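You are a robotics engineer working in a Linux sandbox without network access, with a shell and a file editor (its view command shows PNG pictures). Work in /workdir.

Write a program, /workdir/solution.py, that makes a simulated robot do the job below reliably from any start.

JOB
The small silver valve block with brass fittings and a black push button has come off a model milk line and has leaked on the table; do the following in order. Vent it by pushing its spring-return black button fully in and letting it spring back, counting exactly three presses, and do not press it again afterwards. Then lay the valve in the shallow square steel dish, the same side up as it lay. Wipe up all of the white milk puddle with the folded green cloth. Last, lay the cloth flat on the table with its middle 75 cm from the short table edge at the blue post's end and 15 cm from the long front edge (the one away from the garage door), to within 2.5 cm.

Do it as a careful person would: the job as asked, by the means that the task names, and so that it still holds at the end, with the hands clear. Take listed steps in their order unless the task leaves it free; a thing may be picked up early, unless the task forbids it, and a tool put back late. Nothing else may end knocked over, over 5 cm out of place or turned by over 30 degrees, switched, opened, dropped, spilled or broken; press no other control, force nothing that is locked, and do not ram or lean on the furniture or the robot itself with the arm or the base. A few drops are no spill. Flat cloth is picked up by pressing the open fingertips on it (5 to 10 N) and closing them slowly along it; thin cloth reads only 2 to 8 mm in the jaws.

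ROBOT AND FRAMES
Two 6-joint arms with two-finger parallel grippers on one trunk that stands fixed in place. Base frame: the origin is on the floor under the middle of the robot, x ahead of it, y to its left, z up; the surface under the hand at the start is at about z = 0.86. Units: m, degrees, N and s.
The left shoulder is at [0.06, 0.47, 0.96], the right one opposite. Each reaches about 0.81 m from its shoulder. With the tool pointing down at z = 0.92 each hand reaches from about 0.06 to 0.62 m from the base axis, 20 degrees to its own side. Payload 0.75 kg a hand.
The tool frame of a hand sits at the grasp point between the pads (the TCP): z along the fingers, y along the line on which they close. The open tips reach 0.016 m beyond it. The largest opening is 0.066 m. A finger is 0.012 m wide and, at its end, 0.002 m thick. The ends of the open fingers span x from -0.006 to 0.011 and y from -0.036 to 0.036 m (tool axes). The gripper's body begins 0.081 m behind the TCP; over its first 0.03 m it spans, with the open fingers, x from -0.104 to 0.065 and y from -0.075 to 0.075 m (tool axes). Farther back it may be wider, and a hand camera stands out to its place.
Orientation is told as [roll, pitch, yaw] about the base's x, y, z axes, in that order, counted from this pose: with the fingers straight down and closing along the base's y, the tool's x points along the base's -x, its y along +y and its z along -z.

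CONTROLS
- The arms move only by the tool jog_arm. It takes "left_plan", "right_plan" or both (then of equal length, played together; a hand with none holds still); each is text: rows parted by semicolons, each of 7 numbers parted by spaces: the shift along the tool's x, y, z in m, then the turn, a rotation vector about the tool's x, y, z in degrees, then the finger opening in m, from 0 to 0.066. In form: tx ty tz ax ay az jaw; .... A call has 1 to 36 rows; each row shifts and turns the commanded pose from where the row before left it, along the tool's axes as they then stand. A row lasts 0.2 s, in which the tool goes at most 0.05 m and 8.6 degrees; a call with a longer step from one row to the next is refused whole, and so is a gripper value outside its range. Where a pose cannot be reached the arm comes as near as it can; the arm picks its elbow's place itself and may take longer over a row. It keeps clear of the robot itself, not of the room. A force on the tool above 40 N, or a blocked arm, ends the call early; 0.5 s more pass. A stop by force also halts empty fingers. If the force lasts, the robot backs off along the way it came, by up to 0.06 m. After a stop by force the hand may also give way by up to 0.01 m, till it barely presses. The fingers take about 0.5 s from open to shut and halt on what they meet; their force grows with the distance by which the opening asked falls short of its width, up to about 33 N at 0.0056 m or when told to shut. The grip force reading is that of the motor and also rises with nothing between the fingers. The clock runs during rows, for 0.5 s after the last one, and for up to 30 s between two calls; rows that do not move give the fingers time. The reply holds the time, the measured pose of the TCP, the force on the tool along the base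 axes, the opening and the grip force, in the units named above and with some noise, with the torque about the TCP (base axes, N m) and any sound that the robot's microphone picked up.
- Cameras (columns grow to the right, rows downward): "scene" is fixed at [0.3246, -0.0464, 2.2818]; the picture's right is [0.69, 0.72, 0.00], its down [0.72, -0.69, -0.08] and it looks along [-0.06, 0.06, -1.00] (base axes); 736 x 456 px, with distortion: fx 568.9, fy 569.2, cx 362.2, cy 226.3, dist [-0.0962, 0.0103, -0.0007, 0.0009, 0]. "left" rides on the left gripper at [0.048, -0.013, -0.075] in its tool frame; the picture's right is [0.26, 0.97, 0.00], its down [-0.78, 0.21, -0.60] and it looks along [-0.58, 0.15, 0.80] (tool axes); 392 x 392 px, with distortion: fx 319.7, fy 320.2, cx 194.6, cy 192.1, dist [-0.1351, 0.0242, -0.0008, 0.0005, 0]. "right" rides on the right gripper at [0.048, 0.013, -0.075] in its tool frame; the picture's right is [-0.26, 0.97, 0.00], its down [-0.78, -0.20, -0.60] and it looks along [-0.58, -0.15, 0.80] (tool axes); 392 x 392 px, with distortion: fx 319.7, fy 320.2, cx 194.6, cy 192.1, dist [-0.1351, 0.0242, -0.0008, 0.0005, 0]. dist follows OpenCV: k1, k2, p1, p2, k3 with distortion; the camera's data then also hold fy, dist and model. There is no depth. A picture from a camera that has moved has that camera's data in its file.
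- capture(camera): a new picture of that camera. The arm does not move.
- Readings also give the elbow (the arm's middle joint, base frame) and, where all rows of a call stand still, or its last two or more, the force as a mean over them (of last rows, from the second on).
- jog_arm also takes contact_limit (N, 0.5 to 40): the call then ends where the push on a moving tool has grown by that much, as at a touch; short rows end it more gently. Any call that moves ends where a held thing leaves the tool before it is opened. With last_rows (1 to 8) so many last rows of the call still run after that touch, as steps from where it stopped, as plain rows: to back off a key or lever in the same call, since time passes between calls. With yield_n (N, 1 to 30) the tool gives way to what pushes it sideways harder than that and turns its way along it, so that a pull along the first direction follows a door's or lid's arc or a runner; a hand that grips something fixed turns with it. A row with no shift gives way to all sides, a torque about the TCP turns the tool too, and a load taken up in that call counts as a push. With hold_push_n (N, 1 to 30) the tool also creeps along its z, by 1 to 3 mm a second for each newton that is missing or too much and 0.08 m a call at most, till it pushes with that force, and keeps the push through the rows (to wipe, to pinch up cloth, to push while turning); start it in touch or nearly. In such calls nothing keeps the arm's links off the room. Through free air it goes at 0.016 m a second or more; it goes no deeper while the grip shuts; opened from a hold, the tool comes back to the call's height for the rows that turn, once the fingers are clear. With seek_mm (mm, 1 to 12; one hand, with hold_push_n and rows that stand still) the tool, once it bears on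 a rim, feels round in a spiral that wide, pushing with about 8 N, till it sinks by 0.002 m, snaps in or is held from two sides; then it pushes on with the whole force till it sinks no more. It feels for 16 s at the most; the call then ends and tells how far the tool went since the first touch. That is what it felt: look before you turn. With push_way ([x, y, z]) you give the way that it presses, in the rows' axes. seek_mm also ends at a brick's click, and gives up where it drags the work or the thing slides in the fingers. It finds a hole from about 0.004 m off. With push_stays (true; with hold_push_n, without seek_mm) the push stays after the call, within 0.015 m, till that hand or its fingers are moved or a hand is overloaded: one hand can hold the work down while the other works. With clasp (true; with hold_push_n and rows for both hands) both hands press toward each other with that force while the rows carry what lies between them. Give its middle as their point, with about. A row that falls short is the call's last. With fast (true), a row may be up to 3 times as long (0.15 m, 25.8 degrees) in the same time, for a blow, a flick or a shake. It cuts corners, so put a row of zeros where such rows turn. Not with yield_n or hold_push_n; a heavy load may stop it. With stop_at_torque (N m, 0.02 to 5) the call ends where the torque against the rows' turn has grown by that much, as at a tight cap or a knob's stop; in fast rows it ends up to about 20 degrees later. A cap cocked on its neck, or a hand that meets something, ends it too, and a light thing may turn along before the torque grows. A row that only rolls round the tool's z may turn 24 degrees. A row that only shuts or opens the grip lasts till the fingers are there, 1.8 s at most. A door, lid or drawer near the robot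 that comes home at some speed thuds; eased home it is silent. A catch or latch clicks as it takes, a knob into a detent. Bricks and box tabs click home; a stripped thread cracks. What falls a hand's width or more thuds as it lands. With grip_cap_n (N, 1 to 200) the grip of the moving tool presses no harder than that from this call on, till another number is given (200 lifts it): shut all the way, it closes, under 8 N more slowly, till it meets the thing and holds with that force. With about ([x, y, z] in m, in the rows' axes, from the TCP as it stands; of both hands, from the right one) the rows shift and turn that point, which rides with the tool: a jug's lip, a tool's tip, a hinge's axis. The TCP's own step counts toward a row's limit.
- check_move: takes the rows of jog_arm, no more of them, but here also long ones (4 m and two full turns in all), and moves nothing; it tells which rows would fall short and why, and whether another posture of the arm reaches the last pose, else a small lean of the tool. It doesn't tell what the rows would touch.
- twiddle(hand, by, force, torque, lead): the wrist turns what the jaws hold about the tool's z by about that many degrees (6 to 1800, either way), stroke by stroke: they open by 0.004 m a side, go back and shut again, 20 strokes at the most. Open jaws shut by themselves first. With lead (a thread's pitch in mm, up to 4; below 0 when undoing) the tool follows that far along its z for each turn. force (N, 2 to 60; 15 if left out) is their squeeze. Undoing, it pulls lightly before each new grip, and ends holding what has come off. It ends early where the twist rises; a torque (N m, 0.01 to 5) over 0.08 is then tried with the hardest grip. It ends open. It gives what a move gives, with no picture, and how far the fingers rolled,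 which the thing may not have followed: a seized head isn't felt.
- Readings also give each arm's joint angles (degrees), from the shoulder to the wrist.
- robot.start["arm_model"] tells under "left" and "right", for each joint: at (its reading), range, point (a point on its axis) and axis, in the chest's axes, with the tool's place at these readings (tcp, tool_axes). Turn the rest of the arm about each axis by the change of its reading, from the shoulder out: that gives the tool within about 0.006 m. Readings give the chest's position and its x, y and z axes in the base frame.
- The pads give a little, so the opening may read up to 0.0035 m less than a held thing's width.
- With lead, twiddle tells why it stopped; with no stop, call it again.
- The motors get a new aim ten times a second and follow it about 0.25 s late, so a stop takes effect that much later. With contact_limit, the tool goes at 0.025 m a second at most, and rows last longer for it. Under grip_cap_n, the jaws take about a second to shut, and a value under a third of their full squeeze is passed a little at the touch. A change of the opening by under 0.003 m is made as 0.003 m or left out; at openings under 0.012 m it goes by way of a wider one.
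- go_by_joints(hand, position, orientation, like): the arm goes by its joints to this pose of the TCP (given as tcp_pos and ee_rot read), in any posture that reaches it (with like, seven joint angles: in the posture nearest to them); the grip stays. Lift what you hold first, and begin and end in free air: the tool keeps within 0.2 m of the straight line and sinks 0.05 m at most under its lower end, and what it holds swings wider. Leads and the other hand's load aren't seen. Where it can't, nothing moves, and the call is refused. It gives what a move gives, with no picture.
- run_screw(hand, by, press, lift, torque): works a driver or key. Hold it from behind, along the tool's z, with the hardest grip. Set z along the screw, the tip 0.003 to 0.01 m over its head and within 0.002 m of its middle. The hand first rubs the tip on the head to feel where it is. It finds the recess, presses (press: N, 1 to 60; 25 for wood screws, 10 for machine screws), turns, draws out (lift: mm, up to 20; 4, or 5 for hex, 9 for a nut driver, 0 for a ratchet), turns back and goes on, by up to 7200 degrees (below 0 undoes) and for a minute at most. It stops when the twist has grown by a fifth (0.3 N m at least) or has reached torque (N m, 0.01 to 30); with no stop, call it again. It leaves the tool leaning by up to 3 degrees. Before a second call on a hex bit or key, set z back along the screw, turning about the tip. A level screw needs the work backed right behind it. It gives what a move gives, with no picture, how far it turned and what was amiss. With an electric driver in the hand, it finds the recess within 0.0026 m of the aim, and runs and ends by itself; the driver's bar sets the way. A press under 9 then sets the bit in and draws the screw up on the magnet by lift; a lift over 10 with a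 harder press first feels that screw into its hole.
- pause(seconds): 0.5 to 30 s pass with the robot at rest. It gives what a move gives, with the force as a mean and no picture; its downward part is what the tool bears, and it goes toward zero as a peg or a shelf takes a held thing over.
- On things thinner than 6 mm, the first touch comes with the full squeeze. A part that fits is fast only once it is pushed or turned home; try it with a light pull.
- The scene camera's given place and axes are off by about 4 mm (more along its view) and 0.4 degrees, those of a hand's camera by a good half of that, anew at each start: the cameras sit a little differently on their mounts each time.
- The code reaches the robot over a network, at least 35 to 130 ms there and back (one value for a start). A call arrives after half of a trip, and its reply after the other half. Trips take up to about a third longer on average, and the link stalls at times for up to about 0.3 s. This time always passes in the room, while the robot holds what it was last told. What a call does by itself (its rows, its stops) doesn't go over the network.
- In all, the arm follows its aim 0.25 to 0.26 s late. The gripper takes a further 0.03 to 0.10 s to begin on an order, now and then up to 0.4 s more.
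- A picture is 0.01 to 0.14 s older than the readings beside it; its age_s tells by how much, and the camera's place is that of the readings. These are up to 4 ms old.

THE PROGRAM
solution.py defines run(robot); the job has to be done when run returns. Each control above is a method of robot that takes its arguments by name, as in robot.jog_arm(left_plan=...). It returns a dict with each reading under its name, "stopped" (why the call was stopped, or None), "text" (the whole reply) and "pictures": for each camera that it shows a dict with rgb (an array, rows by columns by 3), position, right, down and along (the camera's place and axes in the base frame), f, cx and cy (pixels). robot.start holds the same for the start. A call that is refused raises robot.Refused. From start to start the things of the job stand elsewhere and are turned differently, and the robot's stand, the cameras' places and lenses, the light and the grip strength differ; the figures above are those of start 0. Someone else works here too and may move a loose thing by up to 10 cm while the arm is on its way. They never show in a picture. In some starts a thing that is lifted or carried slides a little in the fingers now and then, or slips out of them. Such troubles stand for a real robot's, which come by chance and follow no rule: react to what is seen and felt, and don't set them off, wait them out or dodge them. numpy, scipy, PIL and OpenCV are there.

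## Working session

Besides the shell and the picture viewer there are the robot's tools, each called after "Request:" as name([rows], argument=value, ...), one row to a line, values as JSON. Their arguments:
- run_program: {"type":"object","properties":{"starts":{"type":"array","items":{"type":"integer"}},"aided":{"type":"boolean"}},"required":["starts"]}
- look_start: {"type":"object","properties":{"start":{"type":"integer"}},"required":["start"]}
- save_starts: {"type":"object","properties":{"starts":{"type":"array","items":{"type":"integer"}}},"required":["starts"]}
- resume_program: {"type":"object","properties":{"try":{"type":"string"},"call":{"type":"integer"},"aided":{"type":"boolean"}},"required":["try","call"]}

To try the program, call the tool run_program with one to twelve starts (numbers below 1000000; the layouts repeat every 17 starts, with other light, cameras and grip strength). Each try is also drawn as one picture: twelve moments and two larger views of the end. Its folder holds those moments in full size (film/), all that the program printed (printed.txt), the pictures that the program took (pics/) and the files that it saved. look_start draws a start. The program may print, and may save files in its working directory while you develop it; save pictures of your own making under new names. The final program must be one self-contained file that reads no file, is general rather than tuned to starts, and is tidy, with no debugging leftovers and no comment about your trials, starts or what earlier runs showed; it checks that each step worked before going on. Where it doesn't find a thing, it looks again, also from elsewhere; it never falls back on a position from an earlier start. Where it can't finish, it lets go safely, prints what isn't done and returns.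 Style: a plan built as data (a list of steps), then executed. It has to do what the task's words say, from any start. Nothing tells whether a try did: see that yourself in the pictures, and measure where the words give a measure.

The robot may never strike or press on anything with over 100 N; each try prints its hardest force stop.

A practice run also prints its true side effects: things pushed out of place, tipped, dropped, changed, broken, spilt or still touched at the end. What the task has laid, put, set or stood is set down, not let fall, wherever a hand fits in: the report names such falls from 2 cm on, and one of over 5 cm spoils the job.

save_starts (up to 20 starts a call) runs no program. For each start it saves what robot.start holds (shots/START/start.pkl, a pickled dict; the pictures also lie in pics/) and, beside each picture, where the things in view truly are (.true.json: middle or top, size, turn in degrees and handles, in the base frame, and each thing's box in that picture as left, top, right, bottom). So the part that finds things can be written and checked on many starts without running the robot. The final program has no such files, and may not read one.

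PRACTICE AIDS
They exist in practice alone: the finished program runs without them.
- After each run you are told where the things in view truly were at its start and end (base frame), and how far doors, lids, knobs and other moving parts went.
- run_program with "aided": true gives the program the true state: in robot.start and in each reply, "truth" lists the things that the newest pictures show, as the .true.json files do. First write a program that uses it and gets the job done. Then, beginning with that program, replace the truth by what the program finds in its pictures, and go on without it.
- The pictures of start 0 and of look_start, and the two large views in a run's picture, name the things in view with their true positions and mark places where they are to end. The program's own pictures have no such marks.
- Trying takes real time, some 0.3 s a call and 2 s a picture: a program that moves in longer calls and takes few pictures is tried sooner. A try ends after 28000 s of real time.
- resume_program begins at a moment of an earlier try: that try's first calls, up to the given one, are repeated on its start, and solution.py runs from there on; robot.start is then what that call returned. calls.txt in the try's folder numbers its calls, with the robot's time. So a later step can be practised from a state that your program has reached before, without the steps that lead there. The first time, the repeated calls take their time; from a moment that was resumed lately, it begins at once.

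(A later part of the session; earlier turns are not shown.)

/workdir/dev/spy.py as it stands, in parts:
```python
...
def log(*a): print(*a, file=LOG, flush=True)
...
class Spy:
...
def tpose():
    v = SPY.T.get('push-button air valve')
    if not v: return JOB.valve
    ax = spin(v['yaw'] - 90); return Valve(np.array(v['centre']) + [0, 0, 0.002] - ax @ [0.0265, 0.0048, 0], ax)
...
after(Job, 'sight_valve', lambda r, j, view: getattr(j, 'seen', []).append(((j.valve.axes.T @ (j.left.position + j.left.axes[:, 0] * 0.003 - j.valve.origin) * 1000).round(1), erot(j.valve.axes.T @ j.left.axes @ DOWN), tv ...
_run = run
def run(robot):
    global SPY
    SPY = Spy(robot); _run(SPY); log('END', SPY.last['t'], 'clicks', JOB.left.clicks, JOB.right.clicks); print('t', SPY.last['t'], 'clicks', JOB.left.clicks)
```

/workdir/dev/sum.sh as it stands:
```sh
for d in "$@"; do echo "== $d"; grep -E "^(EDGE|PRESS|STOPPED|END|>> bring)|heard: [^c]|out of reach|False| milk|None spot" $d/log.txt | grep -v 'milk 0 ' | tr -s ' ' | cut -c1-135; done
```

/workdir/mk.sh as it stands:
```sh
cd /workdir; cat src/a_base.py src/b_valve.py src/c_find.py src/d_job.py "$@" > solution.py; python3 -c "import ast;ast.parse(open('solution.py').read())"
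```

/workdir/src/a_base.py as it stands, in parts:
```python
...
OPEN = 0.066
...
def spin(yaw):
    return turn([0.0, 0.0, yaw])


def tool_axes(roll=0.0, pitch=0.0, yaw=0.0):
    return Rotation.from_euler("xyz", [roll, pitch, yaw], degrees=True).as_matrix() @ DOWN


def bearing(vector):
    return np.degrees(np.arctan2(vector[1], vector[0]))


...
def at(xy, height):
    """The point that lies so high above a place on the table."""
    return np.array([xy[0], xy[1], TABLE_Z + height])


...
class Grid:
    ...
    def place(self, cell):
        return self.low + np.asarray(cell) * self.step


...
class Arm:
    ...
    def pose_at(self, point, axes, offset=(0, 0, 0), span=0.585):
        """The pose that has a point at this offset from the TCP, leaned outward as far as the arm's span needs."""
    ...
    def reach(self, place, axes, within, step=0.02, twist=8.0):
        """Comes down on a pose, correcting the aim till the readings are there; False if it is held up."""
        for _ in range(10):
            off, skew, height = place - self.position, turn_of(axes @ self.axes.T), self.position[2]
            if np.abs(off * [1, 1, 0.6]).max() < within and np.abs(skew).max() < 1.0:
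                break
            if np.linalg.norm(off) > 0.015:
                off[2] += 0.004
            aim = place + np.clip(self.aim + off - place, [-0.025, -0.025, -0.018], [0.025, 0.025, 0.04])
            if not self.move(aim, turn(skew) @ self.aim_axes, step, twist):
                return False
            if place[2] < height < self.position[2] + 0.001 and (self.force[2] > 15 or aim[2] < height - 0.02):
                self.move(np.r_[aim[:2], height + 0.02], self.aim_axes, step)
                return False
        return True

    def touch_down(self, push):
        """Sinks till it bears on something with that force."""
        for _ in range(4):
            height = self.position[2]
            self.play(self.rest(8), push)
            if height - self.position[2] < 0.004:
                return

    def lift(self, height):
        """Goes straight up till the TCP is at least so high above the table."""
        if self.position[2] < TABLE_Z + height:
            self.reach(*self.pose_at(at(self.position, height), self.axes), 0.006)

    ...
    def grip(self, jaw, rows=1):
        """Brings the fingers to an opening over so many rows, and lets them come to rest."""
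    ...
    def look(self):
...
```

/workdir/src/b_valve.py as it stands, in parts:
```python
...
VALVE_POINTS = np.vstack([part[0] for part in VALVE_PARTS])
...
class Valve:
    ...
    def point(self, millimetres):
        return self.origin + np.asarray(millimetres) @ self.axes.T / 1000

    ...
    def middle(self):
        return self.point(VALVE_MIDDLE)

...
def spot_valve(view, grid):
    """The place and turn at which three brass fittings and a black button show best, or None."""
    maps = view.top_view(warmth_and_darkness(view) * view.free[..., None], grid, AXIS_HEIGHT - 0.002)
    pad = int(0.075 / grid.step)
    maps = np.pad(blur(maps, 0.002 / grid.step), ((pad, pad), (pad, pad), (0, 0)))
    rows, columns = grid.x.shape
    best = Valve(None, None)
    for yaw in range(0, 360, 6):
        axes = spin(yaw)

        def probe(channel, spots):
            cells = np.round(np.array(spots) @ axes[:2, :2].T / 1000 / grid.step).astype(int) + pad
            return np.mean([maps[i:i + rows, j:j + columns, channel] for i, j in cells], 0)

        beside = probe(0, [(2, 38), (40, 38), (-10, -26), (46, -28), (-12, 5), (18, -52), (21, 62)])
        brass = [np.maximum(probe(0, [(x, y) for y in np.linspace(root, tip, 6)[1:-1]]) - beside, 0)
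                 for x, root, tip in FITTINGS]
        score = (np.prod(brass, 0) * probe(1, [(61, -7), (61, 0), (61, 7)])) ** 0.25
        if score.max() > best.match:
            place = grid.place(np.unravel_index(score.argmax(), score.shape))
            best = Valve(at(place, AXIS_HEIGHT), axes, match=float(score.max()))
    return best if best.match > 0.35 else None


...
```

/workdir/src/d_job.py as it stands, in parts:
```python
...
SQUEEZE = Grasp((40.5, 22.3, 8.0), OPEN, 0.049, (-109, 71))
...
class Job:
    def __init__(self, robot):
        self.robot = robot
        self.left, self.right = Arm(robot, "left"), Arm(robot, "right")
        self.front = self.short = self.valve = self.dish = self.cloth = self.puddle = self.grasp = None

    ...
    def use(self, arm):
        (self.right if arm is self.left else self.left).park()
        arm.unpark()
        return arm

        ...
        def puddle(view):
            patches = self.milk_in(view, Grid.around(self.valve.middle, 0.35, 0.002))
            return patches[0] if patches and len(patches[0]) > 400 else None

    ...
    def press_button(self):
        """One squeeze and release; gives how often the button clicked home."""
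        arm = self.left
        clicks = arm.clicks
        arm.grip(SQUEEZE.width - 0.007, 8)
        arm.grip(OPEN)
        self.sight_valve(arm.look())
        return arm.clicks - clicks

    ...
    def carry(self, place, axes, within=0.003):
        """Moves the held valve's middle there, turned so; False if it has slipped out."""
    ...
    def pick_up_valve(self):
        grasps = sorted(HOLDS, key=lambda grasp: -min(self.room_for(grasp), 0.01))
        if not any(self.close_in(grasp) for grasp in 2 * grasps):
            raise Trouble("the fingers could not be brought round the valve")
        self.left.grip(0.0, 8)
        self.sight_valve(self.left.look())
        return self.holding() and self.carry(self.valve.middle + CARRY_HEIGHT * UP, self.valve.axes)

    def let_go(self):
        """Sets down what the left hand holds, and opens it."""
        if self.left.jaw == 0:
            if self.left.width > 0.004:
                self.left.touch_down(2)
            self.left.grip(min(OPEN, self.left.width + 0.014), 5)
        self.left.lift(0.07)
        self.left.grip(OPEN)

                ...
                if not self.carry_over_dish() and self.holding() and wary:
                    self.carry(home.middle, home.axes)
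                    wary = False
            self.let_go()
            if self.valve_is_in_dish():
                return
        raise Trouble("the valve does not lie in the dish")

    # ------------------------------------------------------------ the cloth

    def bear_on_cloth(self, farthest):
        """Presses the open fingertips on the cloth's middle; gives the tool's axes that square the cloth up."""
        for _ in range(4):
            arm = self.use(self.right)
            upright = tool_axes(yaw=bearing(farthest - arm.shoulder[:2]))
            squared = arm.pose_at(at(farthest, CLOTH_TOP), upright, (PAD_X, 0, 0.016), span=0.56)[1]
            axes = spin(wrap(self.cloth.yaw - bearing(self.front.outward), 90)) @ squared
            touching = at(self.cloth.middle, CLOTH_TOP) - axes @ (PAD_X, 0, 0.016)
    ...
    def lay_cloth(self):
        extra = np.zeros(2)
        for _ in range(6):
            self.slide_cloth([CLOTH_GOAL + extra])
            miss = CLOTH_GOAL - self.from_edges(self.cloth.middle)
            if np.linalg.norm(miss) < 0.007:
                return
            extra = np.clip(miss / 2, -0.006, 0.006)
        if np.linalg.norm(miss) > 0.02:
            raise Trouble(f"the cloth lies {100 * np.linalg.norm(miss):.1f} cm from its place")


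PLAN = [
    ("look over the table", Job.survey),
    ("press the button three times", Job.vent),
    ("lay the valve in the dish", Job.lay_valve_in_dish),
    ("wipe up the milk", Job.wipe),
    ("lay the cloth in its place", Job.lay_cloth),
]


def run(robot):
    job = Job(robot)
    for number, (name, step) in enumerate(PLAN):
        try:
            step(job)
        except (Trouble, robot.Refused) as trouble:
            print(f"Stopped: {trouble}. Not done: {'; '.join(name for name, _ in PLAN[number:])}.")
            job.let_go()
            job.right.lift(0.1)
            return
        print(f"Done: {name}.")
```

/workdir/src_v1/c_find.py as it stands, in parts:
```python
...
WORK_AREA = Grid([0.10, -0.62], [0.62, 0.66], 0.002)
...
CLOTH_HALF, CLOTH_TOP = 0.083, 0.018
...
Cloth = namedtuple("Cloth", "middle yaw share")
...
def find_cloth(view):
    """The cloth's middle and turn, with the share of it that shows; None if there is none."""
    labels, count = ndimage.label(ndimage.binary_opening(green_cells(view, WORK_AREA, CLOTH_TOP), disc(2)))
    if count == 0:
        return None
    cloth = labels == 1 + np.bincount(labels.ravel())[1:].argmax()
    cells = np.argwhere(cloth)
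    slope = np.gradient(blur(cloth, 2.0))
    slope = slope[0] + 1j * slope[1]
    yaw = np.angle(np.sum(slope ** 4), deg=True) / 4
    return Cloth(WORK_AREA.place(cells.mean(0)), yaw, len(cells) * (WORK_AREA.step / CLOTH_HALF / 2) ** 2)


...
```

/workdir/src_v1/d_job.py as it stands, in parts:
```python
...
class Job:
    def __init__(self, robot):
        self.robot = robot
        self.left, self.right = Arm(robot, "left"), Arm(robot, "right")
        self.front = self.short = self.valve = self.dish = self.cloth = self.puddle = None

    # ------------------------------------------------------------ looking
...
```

```bash
cd /workdir && sed -i 's/>> bring/>> shift/' dev/sum.sh && sh dev/sum.sh runs/014_start0; awk '/^PRESS how/{n++} n==2' runs/014_start0/log.txt | grep ' valve ' | tail -6 | tr -s ' '; awk '/>> shift/{p=1} p' runs/014_start0/log.txt | grep -v ' mv .*w 0.066' | tr -s ' ' | cut -c1-175 | head -70
```

```text
== runs/014_start0
 valve 2 False [302. 156. 870.] [ 0.6 -0.9 3.9] stroke 0 match 0.87 pad [40.8 22.1 42.7] [ 0.3 -0.2 -109.1] ([0.25, 0.118, 0.874], 101.
PRESS how fast Grasp(spot=(40.5, 22.3, 8.0), opening=0.066, width=0.049, yaws=(-109,))
PRESS 1 looks 8 pad [39.8 23. 6.6] [ 0.2 0.6 -108.7] w (0.05, 33.1) drift [-7. 1.] -7 pic 7
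PRESS how slow Grasp(spot=(40.5, 22.3, 8.0), opening=0.066, width=0.049, yaws=(-109,))
PRESS 1 looks 6 pad [40.5 22.1 6.2] [ 0.2 0.1 -108.8] w (0.0502, 31.3) drift [-5. -1.] -11 pic 13
PRESS how steps Grasp(spot=(40.5, 22.3, 8.0), opening=0.066, width=0.049, yaws=(-109,))
PRESS 1 looks 11 pad [41.4 22.9 7.4] [ 0.2 0.3 -109. ] w (0.0491, 33.0) drift [-3. 1.] -13 pic 24
PRESS how fast Grasp(spot=(40.5, 24.3, 8), opening=0.066, width=0.049, yaws=(-109,))
PRESS 1 looks 6 pad [40. 24.9 7. ] [ 0.2 0.1 -109.1] w (0.0486, 32.6) drift [-6. 4.] -10 pic 30
PRESS how fast Grasp(spot=(40.5, 22.3, 11), opening=0.066, width=0.049, yaws=(-109,))
PRESS 1 looks 6 pad [40.9 21.9 10.9] [ -0.9 0.2 -109.3] w (0.0502, 32.5) drift [-7. 2.] -8 pic 36
PRESS how slow Grasp(spot=(40.5, 22.3, 8.0), opening=0.066, width=0.049, yaws=(71,))
PRESS 1 looks 7 pad [39.6 23.7 5.9] [ 2.3 -2. 72. ] w (0.05, 32.9) drift [-4. 0.] -13 pic 43
PRESS how fast Grasp(spot=(40.5, 22.3, 8.0), opening=0.066, width=0.049, yaws=(71,))
PRESS 1 looks 7 pad [40.7 22. 7.9] [ 0.2 0.1 71. ] w (0.0503, 32.2) drift [-7. 3.] -8 pic 50
>> shift_valve 247.7
END 345.7 clicks 7 0
 valve 20 True [242. 115. 874.] [ 0.8 -0.9 -15. ] stroke 0 match 0.91 pad [38.6 23. 7.5] [ 0. 0.1 -103.8] ([0.242, 0.116, 0.874], 78.0, 0, 0.004) w 0.0495
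 valve 21 True [236. 115. 873.] [ 0.7 -0.6 -22.6] stroke 0 match 0.92 pad [39.7 26.7 8.1] [ 0.1 0.3 -96.2] ([0.238, 0.115, 0.874], 70.0, 0, -0.0) w 0.0513
 valve 22 True [236. 115. 873.] [ 0.8 -0.7 -22.7] stroke 0 match 0.91 pad [40.7 27.6 7.9] [ 0.2 0.4 -96.2] ([0.238, 0.115, 0.874], 70.0, 0, -0.0) w 0.0554
 valve 23 True [236. 115. 873.] [ 1. -0.5 -22.7] stroke 0 match 0.90 pad [40.4 27.2 7.8] [ 0.4 0.2 -96.2] ([0.238, 0.115, 0.874], 70.0, 0, -0.0) w 0.0593
 valve 24 True [236. 115. 873.] [ 1. -0.1 -22.6] stroke 0 match 0.90 pad [40.1 27. 8. ] [ 0.8 0.1 -96.3] ([0.238, 0.115, 0.874], 70.0, 0, -0.0) w 0.066
 valve 25 True [236. 115. 873.] [ 1. 0.1 -22.6] stroke 0 match 0.90 pad [40.1 27. 8. ] [ 1. 0.1 -96.3] ([0.238, 0.115, 0.874], 70.0, 0, -0.0) w 0.066
>> shift_valve 247.7
>> pick_up_valve 247.7
 valve 52 True [225. 142. 871.] [ 0.1 0.5 -61.1] stroke 0 match 0.83 pad [ 27.1 35.4 117.9] [ 1. 0.2 -91.1] ([0.223, 0.132, 0.874], 31.0, 0, -0.0) w 0.066
 valve 53 True [221. 138. 872.] [ 0.7 0.3 -61.8] stroke 0 match 0.89 pad [17.6 38.8 40.6] [ -0.3 -0.8 -89.3] ([0.223, 0.132, 0.874], 31.0, 0, -0.0) w 0.066
 valve 54 True [222. 138. 873.] [ 0.2 0. -61.8] stroke 0 match 0.87 pad [21.1 34.6 41. ] [ -0.3 0.4 -89.9] ([0.223, 0.132, 0.874], 31.0, 0, -0.0) w 0.066
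 mv l 265.9 n 3 push None [248.7 152. 913.7] [ -0.3 0.8 -151.6] lag [-0.5 -0.1 -1.2] F [-2.7 4.4 2.1] w 0.032 0.1 q [108.2, -0.9, 63.7, -91.5] -92
 mv l 267.5 n 5 push None [249.9 150.5 887.5] [ 0.8 0.5 -152.2] lag [-1.2 3.5 -5.9] F [ 0.6 -3.2 5.1] w 0.032 0.1 q [111.1, -0.5, 57.6, -92.4] -93
 mv l 268.5 n 2 push None [249.4 153.5 877.2] [ -0.2 -0.1 -151.6] lag [-1.3 4. -4.4] F [-1.6 1.9 3.5] w 0.032 0.1 q [111.7, 0.0, 56.8, -92.6] -93
 valve 55 True [219. 136. 872.] [ -0.4 1.1 -62.3] stroke 0 match 0.91 pad [20.6 37. 5.4] [ 1.1 0.3 -89.4] ([0.223, 0.132, 0.874], 31.0, 0, -0.0) w 0.032
 mv l 269.9 n 2 push None [247.3 156. 875.9] [ -1.7 -0.3 -152. ] lag [-1.6 -0.2 -2.4] F [-6.4 11.6 -0.1] w 0.0321 0.2 q [111.3, 0.2, 58.3, -93.0] -93
 mv l 270.9 n 2 push None [246.9 153.2 877. ] [ -1.5 -0.4 -152.2] lag [-1.2 -1.6 -1.5] F [-7. 12.8 0.1] w 0.032 0.1 q [110.9, 0.3, 58.4, -93.1] -93
 valve 56 True [220. 136. 872.] [ -0.2 1.3 -62.2] stroke 0 match 0.91 pad [19.8 34.3 4.4] [ -0. -0.2 -90.1] ([0.223, 0.132, 0.874], 31.0, 0, -0.0) w 0.032
<< close_in True
 mv l 274.2 n 10 push None [246.2 152.3 877.2] [ -1.4 -0.7 -152.4] lag [-0.5 -0.7 -1.7] F [-5.2 8.5 2.6] w 0.0107 30.4 q [110.9, 0.7, 58.3, -93.5] -93
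 valve 57 True [220. 137. 874.] [ 1.3 3.2 -61.5] stroke 0 match 0.89 pad [20.9 32.7 2.2] [ 2. -1.9 -90.9] ([0.223, 0.132, 0.874], 31.0, 0, -0.0) w 0.0107
 mv l 276.5 n 6 push None [244.7 154.2 891.4] [ -3. -0.8 -152.4] lag [ 1. -2.6 12.1] F [ -2. 1.3 -11.4] w 0.0107 30.7 q [109.0, 0.7, 62.7, -93.5] -93
 mv l 277.9 n 4 push None [246.3 151.7 900.6] [ -1.6 -0.8 -152.4] lag [ 1. -2.1 12.3] F [ -1.8 1.7 -11.6] w 0.0107 31.0 q [108.6, 0.7, 62.9, -93.5] -93
<< pick_up_valve True
 mv l 280.1 n 8 push None [299.3 153.7 918.5] [ 3.6 -1.6 -141.4] lag [ 2.5 -1.2 0. ] F [-10. 11.2 -3.1] w 0.0107 30.8 q [104.7, 1.7, 61.4, -90.1] -89
 mv l 281.7 n 5 push None [302.5 154.1 907.4] [ 2.6 -2. -140.7] lag [ 0.7 -0.7 -1.1] F [-6. 8.1 -0.3] w 0.0107 30.5 q [104.5, 2.2, 60.8, -90.2] -89
 mv l 282.7 n 2 push None [302.5 154. 904.3] [ 2.1 -2. -140.6] lag [-1. -0.1 -3.2] F [-3.5 6.1 1.3] w 0.0107 30.6 q [104.4, 2.2, 60.8, -90.1] -89
>> let_go 282.7
 mv l 284.9 n 8 push 2 [304. 151.8 898.3] [ 2.6 -1.9 -140.6] lag [-2.5 2.1 0. ] F [ 3. -2.8 5.7] w 0.0107 30.2 q [104.7, 2.2, 59.4, -90.1] -89
 mv l 287.1 n 8 push 2 [304.5 151.6 893.6] [ 2.6 -1.9 -140.6] lag [-3. 2.3 0. ] F [ 3.2 -2.6 5.6] w 0.0107 30.6 q [104.9, 2.2, 58.7, -90.1] -89
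 mv l 289.3 n 8 push 2 [304.5 151.5 888.8] [ 2.6 -1.9 -140.6] lag [-3. 2.4 0. ] F [ 2.5 -2.4 5. ] w 0.0107 30.1 q [105.3, 2.2, 57.8, -90.1] -89
 mv l 291.5 n 8 push 2 [304.5 151.7 883.3] [ 2.6 -1.9 -140.5] lag [-3. 2.2 0. ] F [ 2.9 -1.2 4.6] w 0.0107 30.7 q [105.9, 2.2, 56.9, -90.1] -89
 mv l 293.5 n 7 push None [304.6 151.8 883.2] [ 2.6 -1.9 -140.6] lag [-3.1 2.1 0.1] F [ 2.7 -1. 4.4] w 0.0247 0.1 q [105.9, 2.1, 56.8, -90.1] -89
 mv l 295.3 n 6 push None [301.9 154.9 917.7] [ 0.4 -1.8 -140.5] lag [-0.4 -1. 16.4] F [-1.3 1. -9.2] w 0.0247 0.1 q [101.9, 1.9, 65.3, -89.8] -89
 mv l 296.7 n 4 push None [303.2 151.7 931.2] [ 2.3 -2.1 -140.9] lag [ 1. -0.9 15.2] F [ 2.8 -3.6 -5.1] w 0.0247 0.1 q [101.4, 2.2, 65.5, -90.2] -89
 mv l 298.3 n 3 push None [303.2 151.6 931.2] [ 2.4 -2.1 -141. ] lag [ 1. -0.8 15.2] F [-1.3 -0.8 -7.2] w 0.0656 0.0 q [101.4, 2.3, 65.5, -90.3] -89
>> pick_up_valve 298.3
 mv l 299.5 n 3 push None [303.2 151.6 931.2] [ 2.4 -2.1 -141. ] lag [ 1. -0.8 15.2] F [-0.8 -1.1 -7.2] w 0.0656 0.0 q [101.4, 2.3, 65.5, -90.3] -89
 mv l 301.3 n 6 push None [ 311.9 156.3 1015.3] [ 0.2 -0.2 -139.9] lag [-0.6 2. 16. ] F [-2.4 2.1 -8.5] w 0.0656 0.1 q [87.7, 0.1, 83.6, -88.8] -89
 valve 58 True [288. 141. 872.] [ 0.4 0.6 -52.4] stroke 0 match 0.87 pad [ 22.8 31.7 143.2] [ 0.9 -0.6 -87.5] ([0.287, 0.13, 0.874], 39.0, 0, -0.0) w 0.0656
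 mv l 303.8 n 8 push None [314.2 160.3 934.2] [ 1.5 0.6 -141.6] lag [-2.4 2.3 -1.1] F [ 2.5 -2.4 6.7] w 0.0656 0.0 q [100.3, -0.7, 67.1, -90.4] -91
 mv l 305.2 n 4 push None [313.1 161.3 916.7] [ -0.6 0.6 -142.7] lag [-3. 1.6 -1. ] F [ 0.9 -1.5 7.2] w 0.0656 0.1 q [100.6, -0.7, 66.6, -91.5] -92
 mv l 306.2 n 2 push None [312.1 159.4 912.5] [ -0.5 0. -142.5] lag [-2.6 2.8 -0.6] F [ 0. -0.7 3.6] w 0.0656 0.0 q [100.9, -0.1, 65.9, -91.5] -92
 valve 59 True [284. 135. 872.] [ 0.9 0.7 -53.4] stroke 0 match 0.89 pad [19.3 40.1 39.6] [ 0.2 -0.9 -89.1] ([0.287, 0.13, 0.874], 39.0, 0, -0.0) w 0.0656
 mv l 307.7 n 2 push None [307.1 157.8 909.8] [ -1.4 0.9 -143.5] lag [-1.5 -0.6 3.3] F [-8.4 11.8 -1.1] w 0.0656 0.0 q [100.9, -1.1, 66.4, -90.9] -91
 mv l 308.6 n 2 push None [308.3 155.8 911.8] [ -1. 0.8 -143.4] lag [-1.4 -1.8 5.1] F [-8. 10.9 -2.6] w 0.0656 0.1 q [100.4, -1.0, 66.4, -90.9] -91
 valve 60 True [284. 135. 873.] [ 0.6 1.1 -53.4] stroke 0 match 0.88 pad [19.3 34.3 38.9] [ 0.2 0.3 -90. ] ([0.287, 0.13, 0.874], 39.0, 0, -0.0) w 0.0656
 mv l 310.4 n 3 push None [307.4 154.7 912.1] [ -1. 1. -143.3] lag [-0.5 -0.7 4.8] F [-8.2 12. -3.5] w 0.0316 0.1 q [100.3, -1.1, 66.5, -90.6] -91
 mv l 312.1 n 5 push None [311.4 150.6 888.7] [ -0.2 0.8 -143.4] lag [-2.7 3.3 -1. ] F [ 1.7 -3.7 6.2] w 0.0316 0.1 q [101.7, -0.9, 62.0, -90.8] -91
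 mv l 313.4 n 4 push None [308.7 154.4 879.2] [ -1.2 0.4 -143.6] lag [-2.2 3.6 -1.3] F [ 2.1 -3.4 5.9] w 0.0316 0.0 q [102.7, -0.6, 61.2, -91.3] -92
 valve 61 True [283. 133. 872.] [ -0.1 1.4 -53.7] stroke 0 match 0.92 pad [20.2 35.8 6.9] [ 0.4 0.5 -89.8] ([0.287, 0.13, 0.874], 39.0, 0, -0.0) w 0.0316
<< close_in True
 mv l 316.9 n 10 push None [308.4 156. 877.4] [ -1.3 0.2 -143.7] lag [-1.9 2. 0.5] F [-1.4 2.8 2.2] w 0.01 31.2 q [103.1, -0.3, 60.9, -91.8] -92
 valve 62 True [282. 135. 874.] [ 1.8 2.1 -52.9] stroke 0 match 0.90 pad [21. 36.1 2.4] [ 0.9 -1.5 -90.8] ([0.286, 0.131, 0.874], 40.0, 0, -0.0) w 0.01
 mv l 319.1 n 6 push None [305.4 160.4 887.6] [ -3.8 0.2 -143.7] lag [ 1.1 -2.4 18.3] F [ -0.4 2.1 -11. ] w 0.01 31.5 q [101.5, -0.4, 65.3, -91.7] -92
 mv l 320.7 n 5 push None [308.1 155.9 901.9] [ -1.4 0.2 -143.6] lag [ 1.8 -2.4 17.6] F [ 2.3 -2. -8.1] w 0.01 31.4 q [101.0, -0.3, 65.2, -91.7] -92
<< pick_up_valve True
>> carry_over_dish 320.7
 mv l 327.1 n 29 push None [360. 450.5 913.2] [ 1.9 -1.3 -58.3] lag [ 1.8 4. 10.9] F [ 0.5 -0.7 -6. ] w 0.01 31.4 q [125.2, -0.1, 57.5, -54.5] -55
 mv l 328.7 n 5 push None [363.6 457. 910.9] [ 2.3 -2.3 -57.5] lag [-1.7 4. 2.5] F [ 1.8 -0.3 5.5] w 0.01 31.1 q [125.4, 0.7, 56.1, -55.9] -55
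 mv l 330.1 n 4 push None [359.9 456.7 902.3] [ 0.9 -1.8 -57.8] lag [-1.6 4.2 2.7] F [ 2.5 -1.7 5.2] w 0.01 32.0 q [125.9, 1.1, 55.9, -56.5] -56
 valve 63 True [381. 428. 898.] [-2.1 -0.8 32.6] stroke 0 match 0.87 pad [20.5 37.2 5.3] [ 0.1 0.3 -90.4] ([0.381, 0.435, 0.9], 125.0, 2, -0.0) w 0.01
 dishfit 63 (array([0.3686, 0.4288, 0.8601]), array([ 2.1, 0.4, 74.4]), '0.50') spot 0.58 [0.3794 0.4289 0.86 ] [[0.375, 0.425, 0.866], -12.0]
 mv l 332.4 n 5 push None [347.4 460.6 901.2] [ -2.3 1.8 -60.5] lag [2.5 2.1 7.4] F [-12.6 0.8 -4.8] w 0.01 31.9 q [125.3, -0.4, 60.3, -58.3] -58
 mv l 333.9 n 4 push None [351. 458.3 904.6] [ -2. 1.7 -61.2] lag [3.2 2.4 8.9] F [-9.6 -0.2 -5.6] w 0.01 31.7 q [124.5, -0.5, 60.8, -58.3] -59
 valve 64 True [369. 428. 899.] [ 1. 4.4 29.1] stroke 0 match 0.89 pad [20.1 37.2 5.3] [ 2.5 0.7 -90.1] ([0.37, 0.434, 0.9], 122.0, 2, -0.0) w 0.01
 dishfit 64 (array([0.368 , 0.4307, 0.8597]), array([ 5.3, 0.9, 74.1]), '0.61') spot 0.50 [0.3686 0.4288 0.8601] [[0.375, 0.425, 0.866], -12.0]
>> let_go 333.9
 mv l 336.7 n 8 push 2 [353.5 458.1 902.2] [ -1.7 1.5 -61.2] lag [0.7 2.6 0. ] F [-3.6 1.1 3. ] w 0.01 32.0 q [124.5, -0.5, 60.0, -58.3] -59
 mv l 338.7 n 7 push None [354. 458.2 902.2] [ -1.5 1.5 -61.1] lag [0.2 2.5 0. ] F [1.5 0.4 4.1] w 0.0236 0.0 q [124.5, -0.6, 59.9, -58.2] -58
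 mv l 340.3 n 5 push None [351.1 458.3 924.1] [ -2.7 2.2 -61.1] lag [3.1 2.4 9.9] F [-0.8 0.6 -9.9] w 0.0236 0.1 q [121.8, -0.6, 65.7, -58.2] -58
 mv l 341.3 n 2 push None [353.8 458. 930.8] [ -1.7 1.6 -61.1] lag [3.3 2.6 9.1] F [ 2.7 0.4 -5.3] w 0.0236 0.0 q [121.4, -0.6, 65.8, -58.2] -58
 valve 65 True [360. 443. 877.] [ 1.6 0.1 27.9] stroke 0 match 0.81 pad [ 25. 29.2 132.7] [ -0. -1.4 -89.3] ([0.364, 0.439, 0.878], 120.0, 0, -0.0) w 0.066
 dishspot 65 (array([0.3674, 0.4376, 0.86 ]), 75, 0.43)
 dishfit 65 (array([0.3711, 0.4363, 0.8579]), array([ 0.1, -0.4, 75.1]), '0.59') spot 0.43 [0.3674 0.4376 0.86 ] [[0.375, 0.425, 0.866], -12.0]
<< valve_is_in_dish True
```

```bash
cd /workdir && python3 - <<'E'
f='src/a_base.py'; s=open(f).read()
s=s.replace("np.r_[aim[:2], height + 0.02]","np.r_[aim[:2], height + 0.006]")
s=s.replace("if height - self.position[2] < 0.004:","if height - self.position[2] < 0.004 and self.force[2] > push:")
open(f,'w').write(s)
f='src/b_valve.py'; s=open(f).read()
s=s.replace("best.match > 0.35","best.match > 0.5")
open(f,'w').write(s)
f='src/c_find.py'; s=open(f).read()
s=s.replace('''    """The cloth's middle and turn, with the share of it that shows; None if there is none."""''','''    """The cloth's middle and turn, with the share of it that shows; None if that is too little."""''')
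s=s.replace('''    return Cloth(WORK_AREA.place(cells.mean(0)), yaw, len(cells) * (WORK_AREA.step / CLOTH_HALF / 2) ** 2)''','''    share = len(cells) * (WORK_AREA.step / CLOTH_HALF / 2) ** 2
    return Cloth(WORK_AREA.place(cells.mean(0)), yaw, share) if share > 0.4 else None''')
open(f,'w').write(s)
f='src/d_job.py'; s=open(f).read()
s=s.replace('''        arm.grip(SQUEEZE.width - 0.007, 8)
        arm.grip(OPEN)
''','''        arm.grip(SQUEEZE.width - 0.007, 8)
        arm.grip(SQUEEZE.width + 0.003)  # the fingers catch the valve as it recoils
        arm.grip(OPEN, 3)
''')
s=s.replace('''        self.left.grip(0.0, 8)
''','''        self.rest_z = self.valve.middle[2]
        self.left.grip(0.0, 8)
''')
s=s.replace("                self.left.touch_down(2)\n","                self.carry(np.r_[self.valve.middle[:2], self.rest_z - 0.005], self.valve.axes)\n")
s=s.replace("self.cloth = self.puddle = self.grasp = None","self.cloth = self.puddle = None\n        self.grasp = self.rest_z = None")
s=s.replace('''    # ------------------------------------------------------------ the cloth
''','''    # ------------------------------------------------------------ the cloth
''')
s=s.replace('''cm from its place")

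''','''cm from its place")

    def withdraw(self):
        """Lets go and lifts both hands clear, as far as the robot still allows."""
        for action in (self.let_go, lambda: self.right.lift(0.1)):
            try:
                action()
            except self.robot.Refused as refusal:
                print(f"A hand could not be withdrawn: {refusal}")

''')
s=s.replace('''            job.let_go()
            job.right.lift(0.1)
''','''            job.withdraw()
''')
open(f,'w').write(s)
f='dev/spy.py'; s=open(f).read()
s=s.replace('''SPY = Spy(robot); _run(SPY); log('END', SPY.last['t'], 'clicks', JOB.left.clicks, JOB.right.clicks)''','''SPY = Spy(robot); _run(SPY); log('END', SPY.last['t'], 'clicks', JOB.left.clicks, JOB.right.clicks, verdict())''')
s=s.replace("_run = run\n",'''def verdict():
    try:
        T = SPY.T; s = T['table front strip']; s = s.get('top') or s['centre']; d = T['square weighing dish']
        P = (tpose().point(VALVE_POINTS) - d['centre']) @ spin(d['yaw'])
        return 'cloth', ((np.array(T['folded cleaning cloth']['centre'][:2]) - s[:2] - [0.015, 0.04]) * 1000).round().tolist(), 'valve', round(1000 * np.abs(P[:, :2]).max()), T['push-button air valve']['centre'][2], T['push-button air valve']['tilt']
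    except Exception as e: return e
_run = run
''')
open(f,'w').write(s)
E
cat > dev/x_milk.py <<'E'
def milk_look(j):
    arm = j.use(j.left); p = at(j.puddle.mean(0), 0)
    arm.reach(*arm.pose_at(p, tool_axes(yaw=bearing(p - arm.shoulder)), (-0.07, 0, 0.12)), 0.006, 0.04)
    arm.look(); log('EDGE milk pic', SPY.n - 1)
PLAN.insert(4, ('milk look', milk_look))
E
sh mk.sh dev/spy.py dev/x_milk.py
```

```text
(no output)
```

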